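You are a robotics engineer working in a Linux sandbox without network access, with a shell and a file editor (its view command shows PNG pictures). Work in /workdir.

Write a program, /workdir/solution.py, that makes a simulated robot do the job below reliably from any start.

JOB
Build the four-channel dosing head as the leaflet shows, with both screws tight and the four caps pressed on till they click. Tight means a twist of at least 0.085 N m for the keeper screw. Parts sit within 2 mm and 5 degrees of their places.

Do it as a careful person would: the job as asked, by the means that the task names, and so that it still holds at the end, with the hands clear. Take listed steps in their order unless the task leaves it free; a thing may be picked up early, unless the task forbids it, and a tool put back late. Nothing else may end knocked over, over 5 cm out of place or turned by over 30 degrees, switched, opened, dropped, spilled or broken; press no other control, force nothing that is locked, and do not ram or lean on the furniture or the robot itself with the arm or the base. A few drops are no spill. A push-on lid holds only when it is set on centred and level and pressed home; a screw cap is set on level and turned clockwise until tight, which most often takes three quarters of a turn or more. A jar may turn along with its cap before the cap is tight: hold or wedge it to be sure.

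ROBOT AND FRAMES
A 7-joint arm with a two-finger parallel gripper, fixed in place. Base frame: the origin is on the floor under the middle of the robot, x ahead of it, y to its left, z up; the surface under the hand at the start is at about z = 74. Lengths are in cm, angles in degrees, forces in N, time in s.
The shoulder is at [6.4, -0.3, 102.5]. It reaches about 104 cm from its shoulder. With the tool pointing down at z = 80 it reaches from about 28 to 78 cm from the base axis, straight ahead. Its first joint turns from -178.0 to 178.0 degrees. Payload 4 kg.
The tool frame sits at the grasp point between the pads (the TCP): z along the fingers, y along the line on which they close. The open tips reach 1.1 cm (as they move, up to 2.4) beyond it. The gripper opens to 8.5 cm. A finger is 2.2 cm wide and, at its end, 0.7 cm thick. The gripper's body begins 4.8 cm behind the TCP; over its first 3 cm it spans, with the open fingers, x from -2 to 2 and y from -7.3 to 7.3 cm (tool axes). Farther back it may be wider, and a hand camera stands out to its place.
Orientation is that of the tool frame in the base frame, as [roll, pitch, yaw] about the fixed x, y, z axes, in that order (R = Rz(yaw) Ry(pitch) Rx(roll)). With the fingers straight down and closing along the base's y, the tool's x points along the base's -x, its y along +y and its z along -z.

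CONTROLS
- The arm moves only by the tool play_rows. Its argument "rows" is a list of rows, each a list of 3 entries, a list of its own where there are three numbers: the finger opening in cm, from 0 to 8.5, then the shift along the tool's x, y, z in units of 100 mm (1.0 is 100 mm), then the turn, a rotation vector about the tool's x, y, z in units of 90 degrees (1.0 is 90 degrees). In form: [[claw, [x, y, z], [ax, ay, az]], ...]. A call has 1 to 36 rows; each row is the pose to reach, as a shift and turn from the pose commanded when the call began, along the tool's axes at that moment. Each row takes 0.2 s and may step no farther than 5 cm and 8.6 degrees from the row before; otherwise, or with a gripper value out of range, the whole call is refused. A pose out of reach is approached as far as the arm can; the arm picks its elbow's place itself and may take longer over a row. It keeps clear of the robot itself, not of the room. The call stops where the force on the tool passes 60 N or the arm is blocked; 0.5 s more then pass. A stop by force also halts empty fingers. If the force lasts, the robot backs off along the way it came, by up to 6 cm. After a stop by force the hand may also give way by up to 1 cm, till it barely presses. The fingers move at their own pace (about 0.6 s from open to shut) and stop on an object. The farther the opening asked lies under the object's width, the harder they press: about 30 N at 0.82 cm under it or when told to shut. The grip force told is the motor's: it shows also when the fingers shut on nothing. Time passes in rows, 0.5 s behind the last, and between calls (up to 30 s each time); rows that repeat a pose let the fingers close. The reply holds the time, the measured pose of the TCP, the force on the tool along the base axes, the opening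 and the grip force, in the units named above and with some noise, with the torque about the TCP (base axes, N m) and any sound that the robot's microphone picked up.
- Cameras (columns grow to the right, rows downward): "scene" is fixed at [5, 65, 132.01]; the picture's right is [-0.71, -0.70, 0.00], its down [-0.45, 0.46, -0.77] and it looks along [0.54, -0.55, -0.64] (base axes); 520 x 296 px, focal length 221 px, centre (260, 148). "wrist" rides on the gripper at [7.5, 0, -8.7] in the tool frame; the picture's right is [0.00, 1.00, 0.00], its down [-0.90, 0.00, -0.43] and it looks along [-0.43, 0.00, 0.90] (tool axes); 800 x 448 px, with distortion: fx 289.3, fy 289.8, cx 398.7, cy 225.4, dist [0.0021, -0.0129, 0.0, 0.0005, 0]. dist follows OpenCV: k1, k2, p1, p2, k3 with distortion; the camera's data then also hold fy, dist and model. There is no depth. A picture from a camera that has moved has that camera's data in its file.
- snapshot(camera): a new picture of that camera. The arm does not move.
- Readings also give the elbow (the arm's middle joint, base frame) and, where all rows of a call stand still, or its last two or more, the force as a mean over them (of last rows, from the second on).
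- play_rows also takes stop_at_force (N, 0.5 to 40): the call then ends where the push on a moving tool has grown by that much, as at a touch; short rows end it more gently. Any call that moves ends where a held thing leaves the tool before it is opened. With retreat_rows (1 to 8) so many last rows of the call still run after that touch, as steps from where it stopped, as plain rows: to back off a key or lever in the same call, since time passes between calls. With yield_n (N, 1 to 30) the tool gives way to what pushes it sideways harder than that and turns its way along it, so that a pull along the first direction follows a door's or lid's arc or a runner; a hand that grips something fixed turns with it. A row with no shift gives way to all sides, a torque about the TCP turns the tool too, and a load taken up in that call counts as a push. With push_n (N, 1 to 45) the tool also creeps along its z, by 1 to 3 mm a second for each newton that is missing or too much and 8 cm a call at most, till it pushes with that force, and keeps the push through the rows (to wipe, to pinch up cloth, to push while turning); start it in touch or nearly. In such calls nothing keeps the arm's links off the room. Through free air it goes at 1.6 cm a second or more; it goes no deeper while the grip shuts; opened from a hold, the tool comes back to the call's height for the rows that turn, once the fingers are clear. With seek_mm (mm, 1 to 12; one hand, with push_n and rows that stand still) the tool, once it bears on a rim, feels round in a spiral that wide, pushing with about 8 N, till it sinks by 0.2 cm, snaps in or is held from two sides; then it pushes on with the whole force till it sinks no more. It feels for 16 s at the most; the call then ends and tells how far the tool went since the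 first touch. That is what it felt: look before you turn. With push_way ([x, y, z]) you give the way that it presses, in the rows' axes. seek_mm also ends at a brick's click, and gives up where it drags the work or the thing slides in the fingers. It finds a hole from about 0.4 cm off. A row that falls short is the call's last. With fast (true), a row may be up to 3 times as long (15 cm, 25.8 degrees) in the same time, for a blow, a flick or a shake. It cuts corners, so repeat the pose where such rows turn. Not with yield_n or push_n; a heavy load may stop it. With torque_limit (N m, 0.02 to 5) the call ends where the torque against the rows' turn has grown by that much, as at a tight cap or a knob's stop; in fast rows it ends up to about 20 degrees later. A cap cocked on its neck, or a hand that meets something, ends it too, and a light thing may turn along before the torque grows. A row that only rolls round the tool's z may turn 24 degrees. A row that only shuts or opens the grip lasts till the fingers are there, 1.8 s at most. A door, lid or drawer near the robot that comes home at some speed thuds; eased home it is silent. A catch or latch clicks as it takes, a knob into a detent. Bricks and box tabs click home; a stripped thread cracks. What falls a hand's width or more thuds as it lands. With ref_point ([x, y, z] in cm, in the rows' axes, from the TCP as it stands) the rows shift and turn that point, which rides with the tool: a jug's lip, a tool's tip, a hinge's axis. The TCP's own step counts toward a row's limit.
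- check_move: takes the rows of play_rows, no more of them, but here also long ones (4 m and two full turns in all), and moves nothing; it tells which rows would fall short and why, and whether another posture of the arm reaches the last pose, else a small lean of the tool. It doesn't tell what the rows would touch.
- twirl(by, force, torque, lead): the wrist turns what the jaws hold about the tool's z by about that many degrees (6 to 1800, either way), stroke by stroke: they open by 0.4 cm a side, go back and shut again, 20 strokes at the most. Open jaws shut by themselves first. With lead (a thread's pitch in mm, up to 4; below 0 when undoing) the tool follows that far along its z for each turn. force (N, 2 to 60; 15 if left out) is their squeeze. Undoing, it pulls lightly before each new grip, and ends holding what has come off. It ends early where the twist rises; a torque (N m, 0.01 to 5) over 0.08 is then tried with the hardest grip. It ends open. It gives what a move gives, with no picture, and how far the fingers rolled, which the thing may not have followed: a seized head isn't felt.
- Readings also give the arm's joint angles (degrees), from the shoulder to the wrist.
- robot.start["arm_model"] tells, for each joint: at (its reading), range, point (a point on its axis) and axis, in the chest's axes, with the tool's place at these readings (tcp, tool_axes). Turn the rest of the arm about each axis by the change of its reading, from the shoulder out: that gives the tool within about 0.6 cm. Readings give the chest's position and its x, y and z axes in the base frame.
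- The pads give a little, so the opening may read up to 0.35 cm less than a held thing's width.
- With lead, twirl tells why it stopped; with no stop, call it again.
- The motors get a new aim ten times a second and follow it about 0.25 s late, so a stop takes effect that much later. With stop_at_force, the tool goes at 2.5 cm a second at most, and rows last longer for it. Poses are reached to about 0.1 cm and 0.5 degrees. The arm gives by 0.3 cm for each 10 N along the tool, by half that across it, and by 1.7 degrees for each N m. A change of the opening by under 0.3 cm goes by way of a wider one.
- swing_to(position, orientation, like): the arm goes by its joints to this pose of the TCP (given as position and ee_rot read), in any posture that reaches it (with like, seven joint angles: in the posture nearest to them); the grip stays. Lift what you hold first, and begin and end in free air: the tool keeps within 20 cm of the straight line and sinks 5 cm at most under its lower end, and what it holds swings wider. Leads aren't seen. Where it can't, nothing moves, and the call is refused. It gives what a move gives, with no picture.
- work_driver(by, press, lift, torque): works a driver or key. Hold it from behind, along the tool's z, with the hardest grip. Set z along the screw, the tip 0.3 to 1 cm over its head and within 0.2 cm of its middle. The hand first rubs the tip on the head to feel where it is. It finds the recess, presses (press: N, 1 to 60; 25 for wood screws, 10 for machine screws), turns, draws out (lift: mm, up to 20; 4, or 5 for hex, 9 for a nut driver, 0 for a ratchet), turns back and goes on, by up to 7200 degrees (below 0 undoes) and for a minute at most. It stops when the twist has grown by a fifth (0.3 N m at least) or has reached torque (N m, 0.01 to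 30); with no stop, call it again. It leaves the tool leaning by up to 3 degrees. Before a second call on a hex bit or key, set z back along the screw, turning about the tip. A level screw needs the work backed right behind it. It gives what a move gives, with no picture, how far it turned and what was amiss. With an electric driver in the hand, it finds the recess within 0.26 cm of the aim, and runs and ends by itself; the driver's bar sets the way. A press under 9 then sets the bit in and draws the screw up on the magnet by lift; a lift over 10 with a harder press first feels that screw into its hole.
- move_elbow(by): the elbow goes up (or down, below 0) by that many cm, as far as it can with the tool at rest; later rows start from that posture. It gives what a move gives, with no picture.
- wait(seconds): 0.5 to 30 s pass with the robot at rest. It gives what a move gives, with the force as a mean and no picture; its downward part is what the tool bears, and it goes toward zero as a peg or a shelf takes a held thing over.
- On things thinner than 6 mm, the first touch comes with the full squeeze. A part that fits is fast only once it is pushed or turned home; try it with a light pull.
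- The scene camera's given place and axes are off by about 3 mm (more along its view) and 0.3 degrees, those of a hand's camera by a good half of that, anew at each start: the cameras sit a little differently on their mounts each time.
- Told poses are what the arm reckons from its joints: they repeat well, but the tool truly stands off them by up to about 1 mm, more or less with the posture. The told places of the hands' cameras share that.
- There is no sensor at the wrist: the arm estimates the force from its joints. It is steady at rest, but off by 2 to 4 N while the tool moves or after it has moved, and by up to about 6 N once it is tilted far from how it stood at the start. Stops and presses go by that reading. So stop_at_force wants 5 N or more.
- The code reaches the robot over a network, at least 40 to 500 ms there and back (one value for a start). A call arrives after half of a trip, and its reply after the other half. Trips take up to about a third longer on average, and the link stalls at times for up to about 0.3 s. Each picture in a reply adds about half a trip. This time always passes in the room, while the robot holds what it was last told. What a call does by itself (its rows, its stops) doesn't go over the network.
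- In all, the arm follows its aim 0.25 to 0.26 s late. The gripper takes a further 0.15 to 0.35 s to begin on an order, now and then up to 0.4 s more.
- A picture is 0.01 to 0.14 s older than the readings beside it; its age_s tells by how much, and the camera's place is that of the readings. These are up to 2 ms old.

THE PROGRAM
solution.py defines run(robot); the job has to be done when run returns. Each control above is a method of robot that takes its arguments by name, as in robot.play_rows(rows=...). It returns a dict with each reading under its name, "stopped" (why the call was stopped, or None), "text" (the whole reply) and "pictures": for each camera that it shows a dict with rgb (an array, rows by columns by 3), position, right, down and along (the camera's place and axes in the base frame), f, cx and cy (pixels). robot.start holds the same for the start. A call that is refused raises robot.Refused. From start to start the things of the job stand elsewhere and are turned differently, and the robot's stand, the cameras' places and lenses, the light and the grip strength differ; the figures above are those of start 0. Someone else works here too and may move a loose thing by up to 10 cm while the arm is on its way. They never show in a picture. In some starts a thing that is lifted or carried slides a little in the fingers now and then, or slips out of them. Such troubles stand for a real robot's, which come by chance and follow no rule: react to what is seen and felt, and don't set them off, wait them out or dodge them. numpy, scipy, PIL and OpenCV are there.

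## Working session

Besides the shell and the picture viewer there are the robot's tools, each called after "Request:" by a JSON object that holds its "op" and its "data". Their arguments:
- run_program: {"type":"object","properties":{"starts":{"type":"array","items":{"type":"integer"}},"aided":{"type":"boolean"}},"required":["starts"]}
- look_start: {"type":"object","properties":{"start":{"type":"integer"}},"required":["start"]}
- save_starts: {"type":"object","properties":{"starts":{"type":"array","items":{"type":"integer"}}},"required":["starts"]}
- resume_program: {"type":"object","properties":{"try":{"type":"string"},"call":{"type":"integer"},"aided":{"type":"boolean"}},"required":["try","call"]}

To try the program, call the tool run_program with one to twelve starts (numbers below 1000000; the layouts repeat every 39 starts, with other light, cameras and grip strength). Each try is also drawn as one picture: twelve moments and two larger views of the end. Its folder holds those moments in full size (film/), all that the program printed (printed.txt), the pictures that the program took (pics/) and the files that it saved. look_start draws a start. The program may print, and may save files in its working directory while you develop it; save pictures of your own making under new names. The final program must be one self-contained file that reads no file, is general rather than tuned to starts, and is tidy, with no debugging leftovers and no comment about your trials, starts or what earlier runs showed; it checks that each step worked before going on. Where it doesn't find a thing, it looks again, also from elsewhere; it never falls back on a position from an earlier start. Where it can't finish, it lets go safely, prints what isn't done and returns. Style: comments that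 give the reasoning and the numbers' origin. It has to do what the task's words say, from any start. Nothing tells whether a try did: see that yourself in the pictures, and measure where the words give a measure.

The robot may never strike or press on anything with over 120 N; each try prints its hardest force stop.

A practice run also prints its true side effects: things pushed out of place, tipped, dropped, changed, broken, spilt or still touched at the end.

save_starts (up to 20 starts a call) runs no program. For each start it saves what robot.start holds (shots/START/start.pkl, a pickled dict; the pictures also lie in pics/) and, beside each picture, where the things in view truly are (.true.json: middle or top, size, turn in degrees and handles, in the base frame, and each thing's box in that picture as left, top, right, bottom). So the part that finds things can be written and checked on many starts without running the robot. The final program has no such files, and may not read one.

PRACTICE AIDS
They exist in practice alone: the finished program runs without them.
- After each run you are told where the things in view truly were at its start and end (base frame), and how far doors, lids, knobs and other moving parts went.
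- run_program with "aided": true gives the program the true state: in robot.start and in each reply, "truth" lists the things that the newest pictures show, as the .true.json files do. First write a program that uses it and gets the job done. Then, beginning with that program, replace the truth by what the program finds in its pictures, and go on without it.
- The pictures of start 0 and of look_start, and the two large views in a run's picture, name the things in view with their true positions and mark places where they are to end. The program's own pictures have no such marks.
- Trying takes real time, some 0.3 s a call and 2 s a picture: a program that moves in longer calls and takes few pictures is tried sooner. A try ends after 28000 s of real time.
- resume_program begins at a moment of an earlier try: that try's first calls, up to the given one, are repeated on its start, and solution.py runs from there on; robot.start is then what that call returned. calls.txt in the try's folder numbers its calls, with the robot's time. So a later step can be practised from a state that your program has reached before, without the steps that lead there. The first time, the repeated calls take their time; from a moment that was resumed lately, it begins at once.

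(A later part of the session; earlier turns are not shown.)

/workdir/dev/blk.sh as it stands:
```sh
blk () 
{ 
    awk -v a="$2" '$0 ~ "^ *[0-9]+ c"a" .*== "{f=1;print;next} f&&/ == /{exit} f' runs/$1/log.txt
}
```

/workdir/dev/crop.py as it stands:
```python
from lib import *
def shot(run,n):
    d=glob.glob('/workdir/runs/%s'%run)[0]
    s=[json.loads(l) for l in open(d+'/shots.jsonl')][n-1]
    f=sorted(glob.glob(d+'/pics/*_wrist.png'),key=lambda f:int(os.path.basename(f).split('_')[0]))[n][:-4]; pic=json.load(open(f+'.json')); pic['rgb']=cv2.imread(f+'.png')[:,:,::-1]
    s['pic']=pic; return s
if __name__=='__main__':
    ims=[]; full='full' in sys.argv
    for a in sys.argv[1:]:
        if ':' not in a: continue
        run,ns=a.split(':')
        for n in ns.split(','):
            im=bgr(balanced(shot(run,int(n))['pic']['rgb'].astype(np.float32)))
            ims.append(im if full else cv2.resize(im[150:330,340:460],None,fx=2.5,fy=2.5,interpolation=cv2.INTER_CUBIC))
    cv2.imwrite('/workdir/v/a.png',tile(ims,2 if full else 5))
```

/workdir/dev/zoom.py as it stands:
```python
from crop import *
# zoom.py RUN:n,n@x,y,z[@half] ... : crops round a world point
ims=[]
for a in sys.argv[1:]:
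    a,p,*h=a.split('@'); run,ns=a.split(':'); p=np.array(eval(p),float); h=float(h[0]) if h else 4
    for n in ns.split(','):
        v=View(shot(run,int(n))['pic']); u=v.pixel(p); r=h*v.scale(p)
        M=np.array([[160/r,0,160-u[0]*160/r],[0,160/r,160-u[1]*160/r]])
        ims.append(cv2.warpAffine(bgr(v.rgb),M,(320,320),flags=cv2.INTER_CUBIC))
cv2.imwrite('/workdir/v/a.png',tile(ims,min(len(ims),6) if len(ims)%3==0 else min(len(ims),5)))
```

```bash
cd /workdir; . dev/blk.sh; blk 025_start38 31 | grep "snatch\|touched\|examined" | cut -c1-170 | tail -14; echo; blk 025_start5 218 | grep -v "^.\{15\} *\(ALL\)" | cut -c1-170 | head -24;echo;  blk 025_start5 53 | grep  "snatch\|touched\|examined\|TROU" | cut -c1-170; cd dev; python zoom.py 025_start38:24,25,26@30,42,75@9 025_start5:72,73,74@46.5,43,76@9
```

```text
 240 c95  p37  snatch 10.74 (-177.60709004180495, array([ 13.78, -28.99,   0.  ])) 5.87 [-0.  -0.  -0.7] [-2.88 -1.37  5.08] [ 78.  43.   0. 120.  97.  25.  11.]
 266 c99  p37  touched [-0.01 -0.02  1.35]
 336 c126 p48  examined 0.85 3 [28.11 44.92 74.96] [-0.75  0.66  0.06] [0.   0.85 0.09 0.79 0.  ]
 336 c126 p48  snatch 9.29 (-171.65361339827555, array([11.87,  1.74,  0.  ])) 5.49 [-0. -0. -3.] [ 0.18 -1.23  5.87] [ 56.  41.   0. 108. -21.  24. 151.]
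 369 c131 p48  touched [-0.02  0.03  0.24]
 440 c158 p59  examined 0.79 3 [28.17 44.24 74.96] [-0.77  0.64  0.06] [0.   0.79 0.03 0.73 0.  ]
 440 c158 p59  snatch 6.23 (-169.51542798362718, array([11.8 ,  2.18,  0.  ])) 5.49 [-0. -0. -3.] [ 0.11 -0.61  2.93] [ 55.  41.   0. 108. -22.  24. 155.]
 471 c163 p59  touched [-0.01  0.    0.25]
 545 c191 p70  examined 0.85 3 [28.33 43.4  74.98] [-0.83  0.55  0.06] [0.   0.85 0.1  0.78 0.05]
 545 c191 p70  snatch 6.06 (166.63525266486027, array([ -6.93, -29.19,   0.  ])) 2.38 [-0.  -0.  -0.7] [-2.92  0.69  5.2 ] [ 81.  48.   0. 101.  46.  44.  48.]
 564 c195 p70  touched [0.05 0.08 0.71]
 633 c222 p81  examined 0.74 3 [28.71 43.55 74.98] [-0.82  0.57  0.06] [0.   0.74 0.13 0.66 0.  ]
 633 c222 p81  snatch 5.54 (-165.00276492969323, array([  7.76, -28.98,   0.  ])) 4.33 [-0.  -0.  -0.7] [-2.9  -0.78  5.2 ] [ 79.  43.   0. 117.  78.  27.  43.]
 664 c227 p81  touched [ 0.02 -0.03  0.84]

 643 c218 p64  == mount yellow barrel 1.5
 643 c218 p64  grip (120, 7, 0.0) 0.9871020177014567
 651 c220 p65  above 1.0 [33.51 65.1  82.15] [0. 0. 0.] 
 653 c222 p66       TRUE-est [ 0.01  0.02 -0.08] top 82.1 tilt 0 vs 0.0 
 660 c225 p66  gripped 1.48 [ 0.11 -0.    1.16] [-0.7, 1.4, -0.5]
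 663 c226 p66  yaw 210 0.31
 669 c228 p66     > play_rows heard: thud
 669 c228 p66  DROP yellow barrel [-0.94  1.58 22.73]
 669 c228 p66  TROUBLE the part slipped out of the fingers [45.43 39.67 96.76] [54.8, 34.5, 12.8, 73.7, -3.1, 68.2, -45.1]
 704 c246 p74  leads [([48.6, 40.6, 76.5], 0.98), ([49.6, 43.9, 90.0], 0.48), ([65.8, 34.4, 80.3], 0.46)] 0
 729 c252 p77  examined 0.76 3 [49.21 39.9  76.61] [ 0.64 -0.77  0.05] [0.   0.76 0.33 0.69 0.24]
 729 c252 p77       TRUE-est [ 0.02 -0.08 -0.01] top 77.8 tilt 87 vs 87.1 
 729 c252 p77  snatch 8.57 (69.52489518638455, array([-16.86,   6.3 ,   0.  ])) 4.64 [-0.  -0.  -5.2] [0.32 0.87 2.85] [51. 70.  0. 38.  6. 90. 18.]
 755 c256 p77  touched [-0.03 -0.03  0.24]
 757 c257 p77  snatched 1.2 [1.5, 1.1, 0.8]
 762 c260 p78       TRUE-est [-1.18 -0.16 -0.63] top 81.2 tilt 96 vs 84.1 BIG
 762 c260 p78  free place [-2.   11.    0.98] [58. 69.  0. 42. 15. 74. 67.]
 764 c261 p78     > play_rows stopped in row 4: the held thing left the tool; the commanded pose is now the measured one
 765 c262 p78  TROUBLE the part slipped out of the fingers [46.6  45.83 86.23] [53.5, 63.6, 8.7, 35.8, -1.5, 95.0, 20.6]
 800 c280 p86  leads [([47.0, 33.9, 76.4], 0.89), ([48.9, 30.7, 81.2], 0.66), ([47.0, 32.6, 80.8], 0.58), ([65.9, 34.4, 80.2], 0.54)] 0
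 824 c286 p89  examined 0.86 3 [47.35 33.47 76.61] [ 0.18 -0.98  0.05] [0.   0.86 0.26 0.65 0.47]
 824 c286 p89       TRUE-est [0.05 0.07 0.  ] top 77.9 tilt 87 vs 86.9 
 856 c293 p92  examined 0.23 3 [45.82 36.05 76.61] [ 0.62 -0.78  0.06] [ 0.    0.23  0.11 -0.08 -0.08]
 856 c293 p92       TRUE-est [-0.06  3.63  0.01] top 77.9 tilt 87 vs 86.8 BIG

 165 c63  p19  TROUBLE the part slipped out of the fingers [44.12 37.87 94.19] [14.1, 32.7, -26.1, 92.1, -13.4, 47.4, 73.4]
 227 c88  p30  examined 0.75 3 [47.   33.12 84.26] [ 0.49 -0.87  0.06] [ 0.33  0.21  0.16  0.75 -0.03]
 227 c88  p30  snatch 0.32 (-60.54621472452749, array([0., 0., 0.])) 1.8 [-0.  -0.  -0.7] [-0. -0.  3.] [  40.   40.    0.   85.    0.   55. -100.]
 248 c92  p30  snatched 1.88 [0.4, -1.0, 2.4]
 288 c107 p35  examined 0.66 3 [57.79 45.01 75.05] [ 0.51 -0.86  0.05] [0.   0.66 0.2  0.56 0.  ]
 288 c107 p35  snatch 6.75 (120.72824110450935, array([36.37, 21.62,  0.  ])) 1.44 [-0.   -0.   -0.85] [ 1.03 -1.74  2.22] [ 23.  74.   0.  44. -44.  75. 115.]
 313 c112 p35  touched [ 0.02 -0.    0.63]
 316 c114 p35  TROUBLE the fingers missed the yellow barrel [58.12 44.42 77.53] [16.7, 74.1, -19.0, 44.7, -25.3, 69.9, 108.1]
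 388 c140 p46  examined 0.72 3 [56.14 47.37 75.02] [1.   0.06 0.05] [0.   0.72 0.02 0.64 0.  ]
 388 c140 p46  snatch 0.0 (3.2278695824776187, array([0., 0., 0.])) 1.8 [-0.  -0.  -0.7] [-0. -0.  3.] [ 44.  68.   0.  42.   0.  70. -41.]
 415 c146 p46  TROUBLE the fingers missed the yellow barrel [55.44 47.37 76.34] [47.9, 68.0, 13.7, 42.9, -13.5, 70.2, -34.8]
 484 c172 p57  examined 0.79 3 [65.34 44.28 75.02] [1.   0.07 0.05] [0.   0.79 0.24 0.72 0.18]
 484 c172 p57  snatch 0.3 (3.7463374443945185, array([  0.78, -11.97,   0.  ])) 1.8 [-0.  -0.  -0.7] [-0.62 -0.04  2.93] [ 40.  67.   0.  45.   8.  59. -40.]
 505 c176 p57  snatched 1.88 [-0.1, 0.7, 3.4]
 545 c191 p62  examined 0.71 3 [57.79 45.17 75.04] [ 0.57 -0.82  0.05] [0.   0.71 0.2  0.6  0.  ]
 545 c191 p62  snatch 5.63 (124.83808650525745, array([34.75, 24.19,  0.  ])) 1.44 [-0.   -0.   -0.85] [ 1.15 -1.66  2.22] [ 23.  77.   0.  37. -42.  80. 114.]
 572 c196 p62  snatched 1.48 [0.1, 2.0, 1.8]
```

View /workdir/v/a.png

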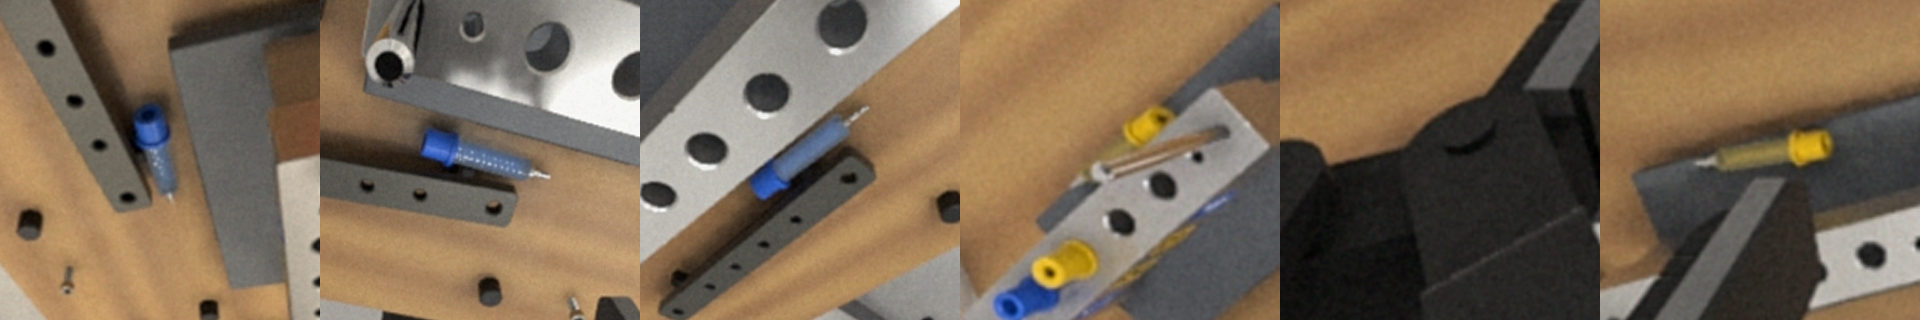

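```bash
cd /workdir; . dev/blk.sh; blk 025_start5 629 | grep -v "^.\{15\} *\(ALL\)" | cut -c1-150 | head -48; echo; blk 025_start1 539 | grep  "snatch\|touched\|examined\|TROU\|leads\|TRUE\|free" | cut -c1-160 | head -24
```

```text
1815 c629 p193 == driver
1815 c629 p193 grip (0, 0, 0.0) 0.1936655055298529
1822 c631 p194 above 0.92 [52.87 12.95 85.07] [ 0.   0.  36.1] 
1824 c633 p195      TRUE-est [ 0.06  0.02 -0.04] top 85.1 tilt 1 vs 0.0 
1833 c636 p195 gripped 1.79 [ 0.02 -0.    0.2 ] [-0.7, 1.9, 2.6]
1838 c639 p196 inspected 0.94 [-0.17 -0.06 -0.17] [ 0.6 -1.3  0.1]
1838 c639 p196 inspected 1.0 [-0.17 -0.06 -0.17] [ 0.6 -1.4  0.1]
1842 c641 p196    > play_rows heard: thud
1842 c641 p196 DROP hex driver [15.01 -0.01 17.06]
1842 c641 p196 TROUBLE the part slipped out of the fingers [55.6  27.28 91.09] [31.8, 41.0, 6.0, 71.7, -4.3, 67.6, 19.2]
1878 c659 p204 leads [([73.1, 6.7, 75.7], 1.0), ([75.6, 11.8, 88.5], 0.73)] 0
1910 c666 p207 examined 0.86 3 [72.3   7.42 74.9 ] [-0.68  0.73 -0.02] [0.   0.86 0.49 0.78 0.42]
1910 c666 p207      TRUE-est [-0.17  0.04 -0.09] top 75.8 tilt 90 vs 91.0 
1910 c666 p207 snatch 2.04 (-77.15849622248322, array([23.4 ,  5.33,  0.  ])) 6.08 [-0.  -0.  -1.1] [ 0.27 -1.19  2.74] [ -5.  74.   0.  35. -23.  80.
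1936 c670 p207 snatched 6.27 [-1.7, 0.0, 6.9]
1941 c673 p208      TRUE-est [-0.76  2.02 -0.34] top 78.9 tilt 90 vs 91.2 BIG
1941 c673 p208 free place [ 43.  -10.    0.9] [-12.  68.   0.  49. -23.  75. -57.]
1950 c675 p208 set down [ 0.03 -0.01  0.3 ] stopped in row 24: the force on the tool changed by as much as was asked; the commanded pose now lies on t
1950 c676 p209      TRUE-est [-0.7   2.03 -0.32] top 75.9 tilt 89 vs 89.9 BIG
1978 c685 p212 examined 0.89 3 [67.9   0.27 74.94] [-0.68  0.74 -0.01] [0.   0.89 0.44 0.81 0.37]
1978 c685 p212      TRUE-est [ 0.14 -0.07 -0.08] top 75.8 tilt 90 vs 90.4 
1978 c685 p212 snatch 0.0 (-47.312409717752146, array([-42.19, -38.91,   0.  ])) 6.0 [-0. -0. -2.] [-1.71  1.86  1.62] [  23.   62.    0.   97.   95. 
2005 c689 p212 touched [0.04 0.02 0.01]
2007 c690 p212 snatched 5.99 [-4.1, 1.1, 1.9]
2010 c693 p213      TRUE-est [-0.05  0.01 -0.08] top 77.5 tilt 90 vs 90.5 
2010 c693 p213 REGRIP
2010 c693 p213 yaw 255 0.0
2016 c695 p214 inspected 0.74 [-0.01 -0.08  0.16] [ 4.2  0.3 -0.5]
2016 c695 p214 inspected 0.71 [-0.01 -0.08  0.16] [ 4.2  0.4 -0.5]
2016 c695 p214      TRUE-est [-0.46 -0.05 -0.02] top 92.3 tilt 1 vs 3.9 BIG
2029 c700 p214 down 2.92 True 0
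2039 c704 p214 down 2.95 True 0.27
2046 c707 p214 down 2.95 True -0.27
2054 c710 p214 down 2.94 True 0.54
2062 c713 p214 down 2.93 True -0.54
2071 c717 p214 down 2.95 True 0.0
2089 c718 p214    > play_rows the tool went since the first touch: [0.03, 0.28, -0.03]
2089 c718 p214 seek 2.92
2090 c719 p214 down 2.94 True
2100 c720 p214    > play_rows the tool went since the first touch: [-0.29, 0.28, -1.82] / stopped in row 3: it sank and bears again, or is held from t
2100 c720 p214 seek 1.09
2101 c721 p214 down 1.06 True
2115 c726 p214 down 2.94 True 0
2126 c731 p214 down 2.94 True 0.27
2134 c734 p214 down 2.94 True -0.27
2142 c737 p214 down 2.94 True 0.54
2152 c741 p214 down 2.93 True -0.54
2159 c744 p214 down 2.93 True 0.0

1470 c543 p169      TRUE-est [ 0.1  -0.05 -0.02] top 82.8 tilt 0 vs 0.0 
1484 c549 p169 TROUBLE the part slipped out of the fingers [38.8  43.95 94.56] [52.3, 37.1, -1.4, 72.5, 0.8, 70.7, 66.4]
1517 c567 p177 leads [([39.5, 47.3, 76.9], 0.98)] 0
1539 c573 p180 examined 0.83 3 [38.98 47.66 76.45] [-0.77  0.64  0.07] [0.   0.83 0.44 0.71 0.34]
1539 c573 p180      TRUE-est [ 0.28 -0.03 -0.1 ] top 77.4 tilt 85 vs 86.0 
1563 c579 p183 examined 0.86 3 [38.71 43.94 85.11] [0. 0. 1.] [0.86 0.   0.03 0.13 0.15]
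1563 c579 p183      TRUE-est [ 0.67 -2.88  0.89] top 88.0 tilt 0 vs 0.0 BIG
1615 c600 p191 leads [([39.5, 47.4, 76.9], 0.97)] 0
1637 c606 p194 examined 0.85 3 [39.   47.65 76.43] [-0.77  0.64  0.07] [0.   0.85 0.44 0.76 0.34]
1637 c606 p194      TRUE-est [ 0.25 -0.03 -0.06] top 77.4 tilt 85 vs 85.8 
1661 c612 p197 examined 0.79 3 [38.72 43.94 85.11] [0. 0. 1.] [0.79 0.   0.   0.16 0.14]
1661 c612 p197      TRUE-est [ 0.67 -2.88  0.89] top 88.0 tilt 0 vs 0.0 BIG
1675 c616 p199      TRUE-est [ 3.01 -0.08  0.91] top 88.0 tilt 0 vs 0.0 BIG
1871 c676 p209 free place [ 1.   14.    2.92] [  77.   79.    0.   50.   66.   79. -128.]
1878 c677 p209 TROUBLE a move fell short: None [47.36 54.7  81.02] [91.6, 80.6, 41.2, 51.9, 27.3, 66.4, -113.0]
2090 c745 p216 free place [ 1.   14.    2.92] [  77.   80.    0.   48.   66.   80. -128.]
2098 c746 p216 TROUBLE a move fell short: None [47.16 54.78 81.1 ] [82.0, 77.0, 13.5, 49.7, 54.2, 76.5, -122.9]
2171 c773 p217 TROUBLE the part slipped out of the fingers [39.62 43.15 91.46] [29.0, 47.0, -46.2, 74.0, 33.2, 73.3, 42.1]
2203 c791 p225 leads [([29.4, 38.8, 75.2], 0.98), ([39.6, 47.3, 77.3], 0.7), ([27.5, 41.3, 89.5], 0.57), ([36.1, 45.3, 83.7], 0.54)] 0
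2233 c798 p228 examined 0.29 3 [29.2  38.85 74.9 ] [-0.99  0.15  0.07] [0.   0.29 0.2  0.16 0.17]
2233 c798 p228      TRUE-est [-7.32  9.39  1.46] top 77.5 tilt 85 vs 85.9 BIG
2258 c804 p231 examined 0.49 3 [28.53 39.   74.88] [-0.98  0.21  0.07] [0.   0.32 0.49 0.16 0.26]
2258 c804 p231      TRUE-est [12.39  1.29  1.48] top 77.5 tilt 85 vs 85.8 BIG
2258 c804 p231 snatch 1.37 (-171.96103122940153, array([0., 0., 0.])) 1.82 [-0.  -0.  -0.6] [-0. -0.  6.] [ 59.  42.   0. 105.   0.  33. 129.]
```

```bash
cd /workdir; wc -l src/*.py; cat src/j_stray.py
```

```text
   113 src/a_geom.py
   186 src/b_view.py
   198 src/c_fit.py
   208 src/d_hand.py
    43 src/e_stand.py
   150 src/f_chart.py
   255 src/g_parts.py
   176 src/h_cell.py
   171 src/i_handle.py
   289 src/j_stray.py
   302 src/k_build.py
  2091 total


# ---------------------------------------------------------------- parts that have fallen or been moved
Grip = collections.namedtuple("Grip", "cost pose width opening point")   # width: what it spans; point: where it pinches


class Retriever(Handler):
    def __init__(self, robot):
        super().__init__(robot)
        self.destination = None   # where the part that is being fetched has to go
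        self.may_stay = False     # whether one that has dropped right into that place is left there

    def obtain(self, kind):
        """Get a part of this kind into the fingers, held so that it can be set in upright, unless it may stay."""
        if not self.astray and self.pick_sighted(kind):
            return
        self.astray = True
        for shift in (0, -5, 4):
            self.survey(shift)
            self.taken = []
            likely, unlikely = self.leads(kind, compare=shift == 0)
            if (any(self.retrieve(kind, lump.place, lump.way, 2) for lump in likely)
                    or shift == 0 and self.destination and self.retrieve(kind, self.destination.world(kind.blob), self.destination.yaw, 1)
                    or self.pick_sighted(kind)
                    or any(self.retrieve(kind, lump.place, lump.way, 1) for lump in unlikely)):
                self.astray = False
                return
        raise Unfinished("no %s can be found that the hand could take" % kind.name)

    def pick_sighted(self, kind):
        """Take a part that the chart shows as it came; one that has just gone from there is not looked for twice."""
        sighted = [part for part in kind.sightings(self.chart) if all(norm((part.p - p)[:2]) > 1.0 for p in self.taken)]
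        return any(self.pick(kind, part) for part in sighted[:3 if self.astray else 1])

    def leads(self, kind, compare):
        """Lumps of a part's colour: those that are surely new since the reference survey, and less likely ones."""
        chart, mounted = self.chart, self.on_stand(self.mounted)
        shares = [materials(view.rgb)[kind.material] for view in chart.views]
        new = chart.lumps([share * view.changes(old, self.bench.p[2] + 1.5) * compare
                           for share, view, old in zip(shares, chart.views, self.reference)])
        size = np.ptp(kind.points, axis=0).max()
        alike = [lump for lump in chart.lumps([share * view.outside(mounted) for share, view in zip(shares, chart.views)])
                 if size / 3 - 3 < lump.size < size + 1.5 and lump.place[2] < self.bench.p[2] + 3
                 and chart.open_bench[chart.cell(lump.place)] and all(norm(lump.place - other.place) > 1.0 for other in new[:3])]
        dbg("leads", [(l.place.round(1).tolist(), round(l.vote, 2)) for l in new[:4]], len(alike))  #dbg
        alltruth(kind.name)  #dbg
        # A lump that is really there mostly gets a vote of 0.75 or more; rays that cross by chance get under 0.7.
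        return [lump for lump in new[:3] if lump.vote > 0.7], [lump for lump in new[:3] if lump.vote <= 0.7] + alike[:3]

    def viewpoints(self, place):
        """Poses from which the camera has a clear line to a place, from well different sides, the best first."""
        options = []
        for zenith, azimuth, distance in itertools.product((8, 25, 42), range(0, 360, 30), (19, 24, 29)):
            line = flat(azimuth) * np.sin(np.radians(zenith)) + UP * np.cos(np.radians(zenith))
            blocked = max(0.7 - self.clearance(place + np.outer(np.arange(2.8, 16, 0.5), line)).min(), 0)
            # 15 degrees from the fingers' way is the middle of what the camera sees beside them.
            for yaw, pitch in ((azimuth + 180, 15 + zenith), (azimuth, 15 - zenith)):
                pose = camera_at(place + line * distance, yaw, pitch)
                if self.hand.reaches(pose) and self.room(pose.world(hand_points(WIDE_OPEN))) > 2.0:
                    options.append((4 * blocked + zenith / 100 + distance / 30 + abs(pitch) / 150, line, pose))
        while options:
            _, taken, pose = min(options, key=lambda option: option[0])
            options = [option for option in options if angle(option[1], taken) > 28]
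            yield pose

    def examine(self, kind, place, way, rounds):
        """Look closely at a place, from three sides a round; returns the frame of the part that lies there, or None."""
        hand, poses = self.hand, self.viewpoints(place)
        hand.opening = WIDE_OPEN
        views = []
        for _ in range(rounds):
            for pose in itertools.islice(poses, 3):
                self.travel(pose)
                views.append(hand.look())
                views[-1].hide([solid for solid in self.on_stand(GANTRY + self.mounted) if solid[:, 2].max() > place[2] + 1])
            if len(views) > 1:
                match, part = self.recognise(kind, views[-3:], place, way)
                dbg("examined", round(match, 2), len(views[-3:]), part.p, part.R[:, 2], np.array([f[0] for f in self.families]))  #dbg
                truth(kind.name, part)  #dbg
                if match > kind.least_match:
                    return kind.settled(views, part)
        return None

    def recognise(self, kind, views, place, way):
        """The pose in which a part best explains pictures of a place, as (share of its outline that agrees, frame)."""
        near, corners = np.arange(-1.5, 1.51, 0.3), np.concatenate(kind.solids)
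        floors = set(self.floor_under(place + grid((-1, 1), (-1, 1), (0,))))

        def there(attitudes):
            return [Frame(place - R @ kind.blob, R) for R in attitudes]

        on_floor = [Frame(at_height(part.p, z - (corners @ part.R.T)[:, 2].min()), part.R)
                    for part in there(kind.lyings(way)) for z in floors]
        found = []
        # Any pose at all fits a little better than the true one with fewer freedoms; the handicap makes up for that.
        for frames, heights, shape, shifts, turns, handicap in (
                (there([spin(way)]), np.arange(-1.2, 1.21, 0.3), kind.shape, (0.3, 0.3, 0.3), (0, 0, 6), 0),
                (on_floor, [0], kind.whole_shape, (0.3, 0.3, 0.02), (0.5, 0.5, 6), 0),
                (there(kind.leanings(way)), (-1.0, -0.6, -0.2, 0.2), kind.whole_shape, (0.3, 0.3, 0.3), (6, 6, 6), 0.08)):
            ranked = search(views, frames, grid(near, near, heights), shape)
            unlike_the_best = [part for part in ranked if norm(rotvec(part.R.T @ ranked[0].R)) > 60]
            for part in ranked[:1] + unlike_the_best[:1]:
                if kind.along == 0:   # a slab's lump may be any piece of it
                    part = search(views, [part @ Frame([x, 0, 0]) for x in np.arange(-8, 8.1, 0.25)], np.zeros((1, 3)), shape)[0]
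                axes = np.abs(part.R.T)
                part = fit(views, part, shape, np.r_[axes @ shifts, axes @ turns * [1, 1, not kind.round]], (0.5, 0.25, 0.12))[0]
                sunk = part.world(corners)[:, 2].min() < self.bench.p[2] - 0.5
                found.append((0.0 if sunk else kind.match(views, part, shape) - handicap, part))
        self.families = found  #dbg
        return max(found, key=lambda guess: guess[0])

    def rated(self, part, point, R, at, width, cost):
        """The grip that has a part's point at a place between the pads; None if it is out of reach or has no room."""
        pose = Frame(part.world(point) - R @ at, R)
        if width + MARGIN > WIDE_OPEN or not self.hand.reaches(pose):
            return None
        fingers = pose.world(finger_points(round(width, 1)))
        lift = max(self.floor_under(part.world(point)) + 0.08 - fingers[:, 2].min(), 0)
        lift += next((z for z in (0, 0.15, 0.3) if self.stand_clearance(fingers + UP * (lift + z)).min() > 0.05), 0)
        pose = pose.shifted(UP * lift)
        # In a tight place the fingers open just wide enough for the pictures' error.
        for margin, risk in ((MARGIN, 0), (0.6, 2)):
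            crowding = self.crowding(pose, width + margin)
            if crowding < TOO_TIGHT:
                return Grip(cost + crowding + risk, pose, width, width + margin, point)
        return None

    def way_in(self, grip):
        """The way back from just over a grip, along the fingers or straight up, to where the hand can come down."""
        ways = [-grip.pose.R[:, 2] * distance for distance in (3, 6, 9, 12)] + [UP * 3]
        return self.way_out(grip.pose.shifted(UP * 0.8), hand_points(grip.opening), ways)

    def first_feasible(self, grips):
        return next((grip for grip in sorted(filter(None, grips), key=lambda grip: grip.cost) if self.way_in(grip)[1] > 0.1), None)

    def righting_grip(self, kind, part):
        """A grip on a lying part's head, leaning toward its tip: it then takes a moderate lean to hold it upright."""
        axis, grips = part.R[:, 2], []
        across = unit(np.cross(axis, UP))
        width = np.ptp(kind.head[0] @ part.R.T @ across)
        for pitch in range(kind.least_pitch, 85, 4):
            R = shortest_turn(unit(at_height(axis, 0)), axis) @ tool_down(heading(-axis), pitch)
            # The axis leaves the pads through their end, as far up it as lets their low corner clear the floor.
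            at = vec((kind.width / 2 - 0.05) / np.sin(np.radians(pitch)) - HALF_PAD, 0, tip_reach(width))
            grips.append(self.rated(part, -UP * kind.pinch, R, at, width, abs(pitch - 57) / 10))
        return self.first_feasible(grips)

    def shifting_grip(self, kind, part):
        """Any grip by which a fallen part can be got out and laid down elsewhere; a plain one if there is room."""
        axis = part.R[:, kind.along]
        # A part that stands on its head has to be turned by a right angle, so the hand starts from a great lean.
        pitches = (55, 59) if axis[2] < -0.9 else (-30, -24, -18, -12, 0, 12, 25, 40, 50, 57, 64, 70)

        def grips(rolls, offsets):
            for (rank, point), yaw, pitch, roll in itertools.product(enumerate(kind.holds), range(0, 360, 10), pitches, rolls):
                R = spin(heading(axis) + yaw) @ turn([roll, 0, 0]) @ tool_down(0, pitch)
                skew = np.degrees(np.arcsin(min(abs(R[:, 1] @ axis), 1)))
                # The closing pads swing a skew part into line; a short one may also be taken end to end.
                if skew <= kind.most_skew:
                    # The point lies on the pads' level chord 0.7 cm above their low corner, offset from its middle.
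                    sin, cos = np.sin(np.radians(abs(pitch) + 0.01)), np.cos(np.radians(pitch))
                    first, last = -0.7 * sin / cos, min(0.7 * cos / sin, (2 * HALF_PAD - 0.7 * sin) / cos)
                    for along in (first + last) / 2 + np.multiply(offsets, last - first):
                        x, z = np.copysign(1, pitch) * (along * cos + 0.7 * sin - HALF_PAD), along * sin - 0.7 * cos
                        spanned = (kind.points - point) @ part.R.T @ R + [x, 0, z]
                        width = 2 * np.abs(spanned[(np.abs(spanned[:, 0]) < HALF_PAD + 0.3) & (spanned[:, 2] < 0.5), 1]).max()
                        cost = ((skew if kind.long else min(skew, 100 - skew)) / 25) ** 2 + abs(pitch) / 40 + abs(roll) / 10 + min(rank, 2)
                        yield self.rated(part, point, R, vec(x, 0, z + tip_reach(width)), width, cost)

        return self.first_feasible(grips([0], [0])) or self.first_feasible(grips([0, -12, 12], [0, -0.27, 0.27]))

    def snatch(self, kind, part, grip):
        """Take a fallen part, and draw it out from under whatever is over it."""
        hand, way = self.hand, self.way_in(grip)[0]
        dbg("snatch", round(grip.cost, 2), yaw_and_lean(grip.pose.R), round(grip.width, 2), grip.point, way, np.round(hand.posture(grip.pose)))  #dbg
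        hand.opening = grip.opening
        self.travel(grip.pose.shifted(UP * 0.8 + way))
        if hand.feel(grip.pose.p + UP * 0.8 - hand.pose.p, 0.3, 9):
            raise Trouble("something is in the way of the fingers")
        # The floor is felt for, as the part's height is known less well; the tips reach farther as they shut.
        growth = (tip_reach(kind.width if grip.width < 5.5 else grip.width) - tip_reach(hand.opening)) * -grip.pose.R[2, 2]
        if hand.feel(grip.pose.p - UP * (0.35 + growth) - hand.pose.p, 0.08, 5):
            hand.rise(0.12 + growth)
            part = part.shifted(UP * np.clip(hand.pose.p[2] - grip.pose.p[2], -0.4, 0.1))
            dbg("touched", hand.pose.p - grip.pose.p)  #dbg
        if not self.take_hold(kind, part, grip.point):
            hand.open(grip.opening)
            raise Trouble("the fingers missed the %s" % kind.name)
        dbg("snatched", hand.gap, hand.reply["ft_force"])  #dbg
        hand.rise(0.7, 0.3)
        back = -flat(yaw_and_lean(hand.pose.R)[0])
        ways = [UP, way] + [turned @ back * distance for turned in map(spin, (0, 45, -45, 180)) for distance in (3, 6, 9)]
        hand.feel(self.way_out(hand.pose, self.probes(), ways)[0], 0.3, 12)
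        truth(kind.name, hand.pose @ self.held, look=True)  #dbg

    def free_place(self, rise, usable):
        """The nearest open spot where the held part can be put down with its long axis so far above level."""
        hand, kind, chart = self.hand, self.kind, self.chart

        def misfit(pitch):
            return abs(90 - angle(tool_down(0, pitch) @ self.held.R[:, kind.along], UP) - rise) + abs(pitch) / 100

        # A slab that was taken on its edge is let go leaning by more than the 23 degrees at which it topples.
        on_edge = kind.along == 0 and abs(self.held.R[1, 2]) > 0.7
        attitude = turn([32 * on_edge, 0, 0]) @ tool_down(0, min(range(-45, 66), key=misfit)) @ self.held.R
        spots = [p for p in chart.points[::12, ::12].reshape(-1, 3) if chart.elbow_room[chart.cell(p)] > 3.5]
        for spot in sorted(spots, key=lambda p: norm(p - hand.pose.p) - 2 * min(chart.elbow_room[chart.cell(p)], 8)):
            for yaw in sorted(range(0, 360, 20), key=lambda yaw: abs(wrap(yaw))):
                R = spin(yaw_and_lean(hand.pose.R)[0] + yaw) @ attitude
                part = Frame(spot - UP * (kind.points @ R.T)[:, 2].min(), R)
                pose = self.pose_for(part)
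                if (chart.elbow_room[chart.cell(part.world(kind.points))].min() > 2 and hand.reaches(pose)
                        and hand.reaches(pose.shifted(UP * 5)) and self.crowding(pose, hand.gap + MARGIN) < 4 + 4 * on_edge and usable(part)):
                    dbg("free place", self.bench.local(part.p), np.round(hand.posture(pose)))  #dbg
                    return part
        raise Trouble("there is no room to put the %s down" % kind.name)

    def lay_aside(self, standing):
        """Put the held part down on open bench, standing or lying, where it can be taken anew."""
        hand, kind = self.hand, self.kind
        if standing or kind.along == 0:
            place = self.free_place(90 * (kind.along == 2), lambda part: hand.reaches(Frame(part.p + UP * 8, tool_down(hand.bearing(part.p)))))
        else:
            place = self.free_place(kind.rise, lambda part: self.can_be_righted(kind, part))
        self.travel(self.pose_for(place).shifted(UP * 1.8))
        hand.feel(-UP * 2.3, 0.08, 5)
        dbg("set down", hand.pose.p - self.pose_for(place).p, hand.reply["stopped"])  #dbg
        truth(kind.name, hand.pose @ self.held, look=True)  #dbg
        self.release(hand.gap)
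        return place

    def can_be_righted(self, kind, part):
        """A righting grip; for a long part, one in which it can go straight to its place."""
        grip = self.righting_grip(kind, part)
        if grip and kind.long:
            if self.best_yaw(kind, grip.pose.inverse() @ part, self.destination, range(0, 360, 10))[1] > TOO_TIGHT:
                return None
        return grip

    def in_place(self, kind, part):
        off = self.destination.local(part.p)
        square = kind.round or abs(part.R[:, 0] @ self.destination.R[:, 1]) < 0.03
        return kind.is_upright(part) and square and norm(off[:2]) < 0.3 and abs(off[2]) < max(kind.shortfall, 0.8)

    def fallen_grip(self, kind, part, either_end):
        """How to take a fallen part, as (the part, a grip or None, whether the grip stands it up)."""
        lies = kind.along == 2 and abs(part.R[2, 2]) < 0.9
        ends = [part] + [kind.reversed(part)] * either_end if lies else []
        righting = next(((end, grip, True) for end in ends for grip in [self.can_be_righted(kind, end)] if grip), None)
        # That grip pinches the very end of the head, which takes a firm floor under the part.
        corners = part.world(np.concatenate(kind.solids))
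        head = corners[:len(kind.head[0])]
        if righting and (head[:, 2] - self.floor_under(head)).min() < 0.4:
            return righting
        shifting = self.shifting_grip(kind, part)
        return righting if righting and not shifting else (part, shifting, False)

    def retrieve(self, kind, place, way, rounds):
        """Take up the part at a place, however it lies. Returns False if none is there, or none that can be taken.

        A long part is held so that it can go in as it is; any other is first stood on the bench."""
        part = self.examine(kind, place, way, rounds)
        if part is None:
            return False
        if self.may_stay and self.in_place(kind, part):
            return True
        for turns in range(7):
            upright = kind.is_upright(part)
            if upright and self.pick(kind, self.resting(kind, part)):
                return True
            if upright and kind.long:
                break
            self.chart.forget(part.world(kind.points), fallen=True)
            # A lying cap shows nothing of which end is open; that is seen once it stands.
            part, grip, righting = self.fallen_grip(kind, part, either_end=kind is CAP and turns == 0)
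            if grip is None:
                break
            self.snatch(kind, part, grip)
            if righting and kind.long:
                return True
            place = self.lay_aside(standing=righting or upright)
            part = self.examine(kind, place.world(kind.blob), place.yaw, 2)
            if part is None:
                raise Trouble("the %s is not where it was put" % kind.name)
            if kind is CAP and max(abs(part.R[2, 2]), abs(place.R[2, 2])) < 0.5 and part.R[:, 2] @ place.R[:, 2] < 0:
                part = kind.reversed(part)
        if turns:
            raise Trouble("the %s could not be set right" % kind.name)
        return False
```

```bash
cd /workdir; cat src/g_parts.py
```

```text
# ---------------------------------------------------------------- the parts
def on_axis(*depths):
    return [-UP * depth for depth in depths]


class Kind:
    """A kind of part. Its frame lies on top of its head, the piece that is gripped; z is up as it goes in.

    width    across the grip                      depth   how far down the fingertips go
    floor    how far down they may go at most     length  down to its lowest point
    rest     its height over the bench at first   seat    its height over the beam when it is home
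    stroke   how far it goes in"""
    round, long = True, False
    body = ()                          # head and body are lists of convex solids
    along = 2                          # its long axis
    offsets = (0.0,)                   # places along its x where it may be gripped
    pitches = (0, 7, 14, 20, 26, 32)   # how far the hand may lean about the fingers' closing line
    slack = (0.6, 0.6, 0.1, 0, 0, 0)   # how far a sighting may be off, as fit takes it
    shortfall = 0.55                   # it may be let go this far above its seat, which allows for a slide in the fingers
    top, touch_gap, press = 0.0, 0.0, 6   # its top's height, and the opening and force that it is pressed home with
    # When it has fallen: the slope of its axis on a level floor, the points at which it may be taken, and for
    # the grip that stands it up, the depth at which the pads end and the least lean toward its tip.
    rise, holds, pinch, least_pitch = 0, (), 0.0, 45
    most_skew = 90                     # how far from square to the fingers it may lie when they close on it
    least_match = 0.45                 # true poses match by 0.52 or more, chance edges by under 0.4

    @property
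    def solids(self):
        return list(self.head) + list(self.body)

    def points(self):
        return np.concatenate([filled(solid[::1 + len(solid) // 24], 0.4) for solid in self.solids])

    @property
    def middle(self):
        """The middle of its head."""
        return UP * self.head[0][:, 2].min() / 2

    @property
    def blob(self):
        """The middle of what shows of it in the chart."""
        return self.middle

    def shape(self, view, frame):
        """What it is measured by where it stands."""
        return [(silhouette(view, frame, self.head, self.body), self.tint)]

    def whole_shape(self, view, frame):
        """What it is measured by when it lies anyhow, on anything."""
        return self.shape(view, frame) + [(silhouette(view, frame, self.body, self.head), unlike)] * bool(self.body)

    def lyings(self, way):
        """The ways it may lie on a level floor; way is the heading of its lump in the chart."""
        return [lying(yaw, self.rise) for yaw in range(0, 360, 6)] + [np.eye(3), FLIP] * (not self.long)

    def leanings(self, way):
        """The ways it may lie on other things."""
        return [lying(yaw, rise) for yaw in range(0, 360, 8) for rise in (-40, -25, -10, 4, 18, 32, 46)]

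    def match(self, views, frame, shape):
        """The share of its outline that pictures bear out, where they show its colour; a third of them may be blocked."""
        head = frame.world(self.middle + 0.8 * (filled(self.head[0][::5], 0.4) - self.middle))
        colour = [materials(view.colour(head))[self.material].mean() for view in views]
        shares = [fit([view], frame, shape, [0] * 6, (0.12,))[1] for view in views] * ramp(np.array(colour), 0.1, 0.6)
        return np.sort(shares)[len(views) // 3:].mean()

    def upside_down(self, views, frame):
        return False

    def is_upright(self, part):
        return angle(part.R[:, 2], UP) < 14

    def turned(self, part, rotation):
        """The part turned about the middle of its head."""
        return Frame(part.world(self.middle) - rotation @ part.R @ self.middle, rotation @ part.R)

    def reversed(self, part):
        return self.turned(part, turn(part.R[:, 0] * 180))

    def settled(self, views, part):
        """Pictures give a slope to 10 degrees only; a part that is so nearly on end stands."""
        for rest in (UP, -UP):
            if angle(part.R[:, 2], rest) < (14 if self.long else 22):
                part = self.turned(part, shortest_turn(part.R[:, 2], rest))
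        return part

    def standing(self, chart, points):
        return [Frame(at_height(p, chart.bench.p[2] + self.rest)) for p in points]


class Barrel(Kind):
    long, shortfall, most_skew = True, 1.5, 62
    width, depth, floor, length, rest, seat, stroke = 1.44, 1.2, 1.4, 7.7, 8.1, 1.7, 6.0
    head = (drum(0.72, -1.4, 0), drum(0.9, -1.7, -1.4))   # neck and flange
    body = (drum(0.62, -6.2, -1.7), drum(0.17, -7.7, -6.2))   # the clear tube and the needle
    rise, holds, pinch = 3, on_axis(0.7, 3.0, 5.2), 0.85

    def __init__(self, colour):
        self.material, self.name = colour, colour + " barrel"
        self.tint = {"blue": blueness, "yellow": yellowness}[colour]

    def sightings(self, chart):
        # A barrel's neck is centred 7 cm over the bench, a plunger's collar 6 cm.
        return self.standing(chart, [p for p in chart.blobs(self.material) if p[2] - chart.bench.p[2] > 6.5])


class Plunger(Kind):
    long, shortfall, most_skew = True, 1.5, 62
    width, depth, floor, length, rest, seat, stroke, top = 1.48, 1.1, 1.2, 6.4, 6.8, 2.9, 5.2, 1.95
    head = (drum(0.75, -1.2, 0),)
    rise, holds, pinch = 4, on_axis(0.6, -1.3, 3.0, 5.8), 1.15

    def __init__(self, colour):
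        self.material, self.name = colour, colour + " plunger"
        self.tint, piston = {"blue": (blueness, 0.39), "yellow": (yellowness, 0.26)}[colour]
        self.body = (drum(piston, -6.4, -5.8), drum(piston - 0.05, -5.8, -1.2), drum(0.31, 0, self.top))

    def sightings(self, chart):
        return self.standing(chart, [p for p in chart.blobs(self.material) if 4.5 < p[2] - chart.bench.p[2] <= 6.5])


class Screw(Kind):
    name, material = "screw", "steel"
    width, depth, floor, length, rest, seat, stroke = 1.0, 0.75, 1.0, 2.1, 2.1, 2.0, 1.0
    head, body = (drum(0.5, -0.6, 0),), (drum(0.3, -2.1, -0.6),)
    blob = vec(0, 0, -0.7)
    rise, holds, pinch, least_pitch = 10, on_axis(0.3, 1.3), 0.7, 53

    def shape(self, view, frame):
        return [(rim(0.48, n=32), unwooden)]   # only the head's top: its sides mirror what is around

    def whole_shape(self, view, frame):
        return [(silhouette(view, frame, self.solids, spacing=1.0), unlike)]

    def leanings(self, way):
        return [lying(yaw, rise) for yaw in range(0, 360, 15) for rise in (-15, 10, 35, 60)]

    def sightings(self, chart):
        return self.standing(chart, [p for p, black in chart.spots("steel", 1.8, 0.5) if black < 0.45])


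class Cap(Kind):
    name, material, press = "cap", "black", 12
    width, depth, floor, length, rest, seat, stroke = 1.6, 1.05, 1.3, 1.5, 1.5, 5.4, 1.0
    head = (drum(0.8, -1.5, 0),)
    tint = staticmethod(dull)
    holds, pinch, least_pitch = on_axis(0.75), 0.62, 57
    least_match = 0.65   # the ends of the black rests match by up to 0.5, a cap by 0.85 or more

    def whole_shape(self, view, frame):
        return [(silhouette(view, frame, self.head), unlike)]   # the stand's base is nearly as dark

    def leanings(self, way):
        return [np.eye(3)] + [lying(yaw, rise) for yaw in range(0, 360, 15) for rise in (0, 40)]

    def settled(self, views, part):
        part = super().settled(views, part if part.R[2, 2] > 0 else self.reversed(part))
        return self.reversed(part) if self.upside_down(views, part) else part

    def upside_down(self, views, frame):
        """Then its bore shows, at about 0.6 of the rim's brightness."""
        if not self.is_upright(frame):
            return False
        shade = [[view.colour(frame.world(rim(r).points)).mean() for r in (0.15, 0.6)] for view in views]
        return np.mean([bore / (face + 1) for bore, face in shade]) < 0.8

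    def sightings(self, chart):
        return self.standing(chart, [p for p, black in chart.spots("black", 1.0, 0.8) if black > 0.5])


class Slab(Kind):
    """A long part, gripped across its middle; it may lie aslant on something."""
    round, along, most_skew = False, 0, 15
    offsets = (0.0, -1.5, 1.5, -3.0, 3.0)

    def is_upright(self, part):
        return abs(part.R[2, 1]) < 0.6   # its two faces are alike

    def settled(self, views, part):
        return part

    def lyings(self, way):
        return [spin(way + yaw) @ turn([roll, 0, 0]) for yaw in range(-9, 10, 3) for roll in (0, 90)]

    def leanings(self, way):
        return [spin(way + yaw) @ turn([0, pitch, 0]) @ turn([roll, 0, 0])
                for yaw in (-6, -3, 0, 3, 6) for pitch in range(-48, 49, 6) for roll in (-50, -22, 0, 22, 50)]

    def sightings(self, chart):
        score, frame = chart.slab(self.material, self.span, self.width, self.levels)
        if score < 0.3:
            return []
        views = [v for v in chart.views if v.sees(frame.p) and unit(v.cam.p - frame.p)[2] > 0.75]
        frame = frame.shifted(-self.middle)
        return [fit(views, frame, self.shape, np.multiply(self.slack, 2), (1.0, 0.6, 0.3))[0]] if views else []


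class Plate(Slab):
    name, material, span, levels = "keeper plate", "red", 15.8, (0.3, 0.8, 1.3, 1.8)
    width, depth, floor, length, rest, seat, stroke = 3.0, 0.58, 0.6, 0.6, 0.6, 0.9, 1.4
    head = (block(15.8, 3.0, -0.6, 0, 0.4),)
    slack = (0.6, 0.6, 0.4, 5, 3, 3)
    holds = grid((0, -3, 3, -6.5, 6.5), (0,), (-0.3,))
    touch_gap = 1.8   # the fingertips pass the barrels' necks

    def shape(self, view, frame):
        return [(silhouette(view, frame, self.head), redness), (openings(view, frame, CHANNELS, 0.8, 0.6), redness)]


class Bar(Slab):
    name, material, span, levels = "drive bar", "black", 20.0, (0.7, 1.7)
    width, depth, floor, length, rest, seat, stroke = 2.4, 0.85, 0.92, 1.0, 1.0, 3.9, 3.5
    head = (block(20, 2.4, -1.0, 0, 0.3),)
    slack = (0.6, 0.6, 0.4, 0.5, 3, 3)   # its narrow top tells little of its roll
    holds = grid((0, -3, 3, -6, 6, -9, 9), (0,), (-0.5,))
    touch_gap = 1.0   # the fingertips pass the plungers' stems

    def shape(self, view, frame):
        return [(rectangle(20, 2.4), greyness), (holes(CHANNELS, 0.4) + holes(RODS, 0.5), greyness)]

    def whole_shape(self, view, frame):
        facing = unit(frame.local(view.cam.p))[2]
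        face = 0.0 if facing > 0 else -self.length
        rims = holes(CHANNELS, 0.4, face) + holes(RODS, 0.5, face)
        return [(silhouette(view, frame, self.head), unlike), (rims if abs(facing) > 0.4 else Outline([]), greyness)]


class Driver(Slab):
    name, material, span, levels = "hex driver", "green", 6.0, (10.0,)
    long, along, shortfall, most_skew = True, 2, 1.0, 62
    width, depth, floor, length, rest, stroke = 1.8, 2.2, 3.0, 10.78, 11.1, 3.1
    head = (block(6, 1.8, -2.2, 0, 0.3, 0.3), drum(0.55, -3.2, -2.2))   # handle and hub
    body = (drum(0.23, -10.78, -3.2),)
    tip = vec(0, 0, -10.78)
    tint = staticmethod(greenness)
    offsets, pitches = (0.0,), (0,)
    slack = (0.6, 0.6, 0.1, 0, 0, 3)
    rise, holds, pinch = 0, on_axis(1.1, 2.8, 4.5), 2.0
    is_upright, settled, leanings = Kind.is_upright, Kind.settled, Kind.leanings

    def tip_shape(self, view, frame):
        return [(silhouette(view, frame, self.body, self.head, 1.0), unlike)]

    def lyings(self, way):
        """Flat, or on its tip and one end of its handle."""
        return Kind.lyings(self, way) + [lying(yaw, 18) @ spin(90) for yaw in range(0, 360, 6)]


BARRELS = {colour: Barrel(colour) for colour in ("blue", "yellow")}
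PLUNGERS = {colour: Plunger(colour) for colour in ("blue", "yellow")}
PLATE, SCREW, DRIVER, BAR, CAP = Plate(), Screw(), Driver(), Bar(), Cap()
COLOURS = ("blue", "yellow", "yellow", "blue")   # the leaflet: wide syringes outside, narrow ones inside
```

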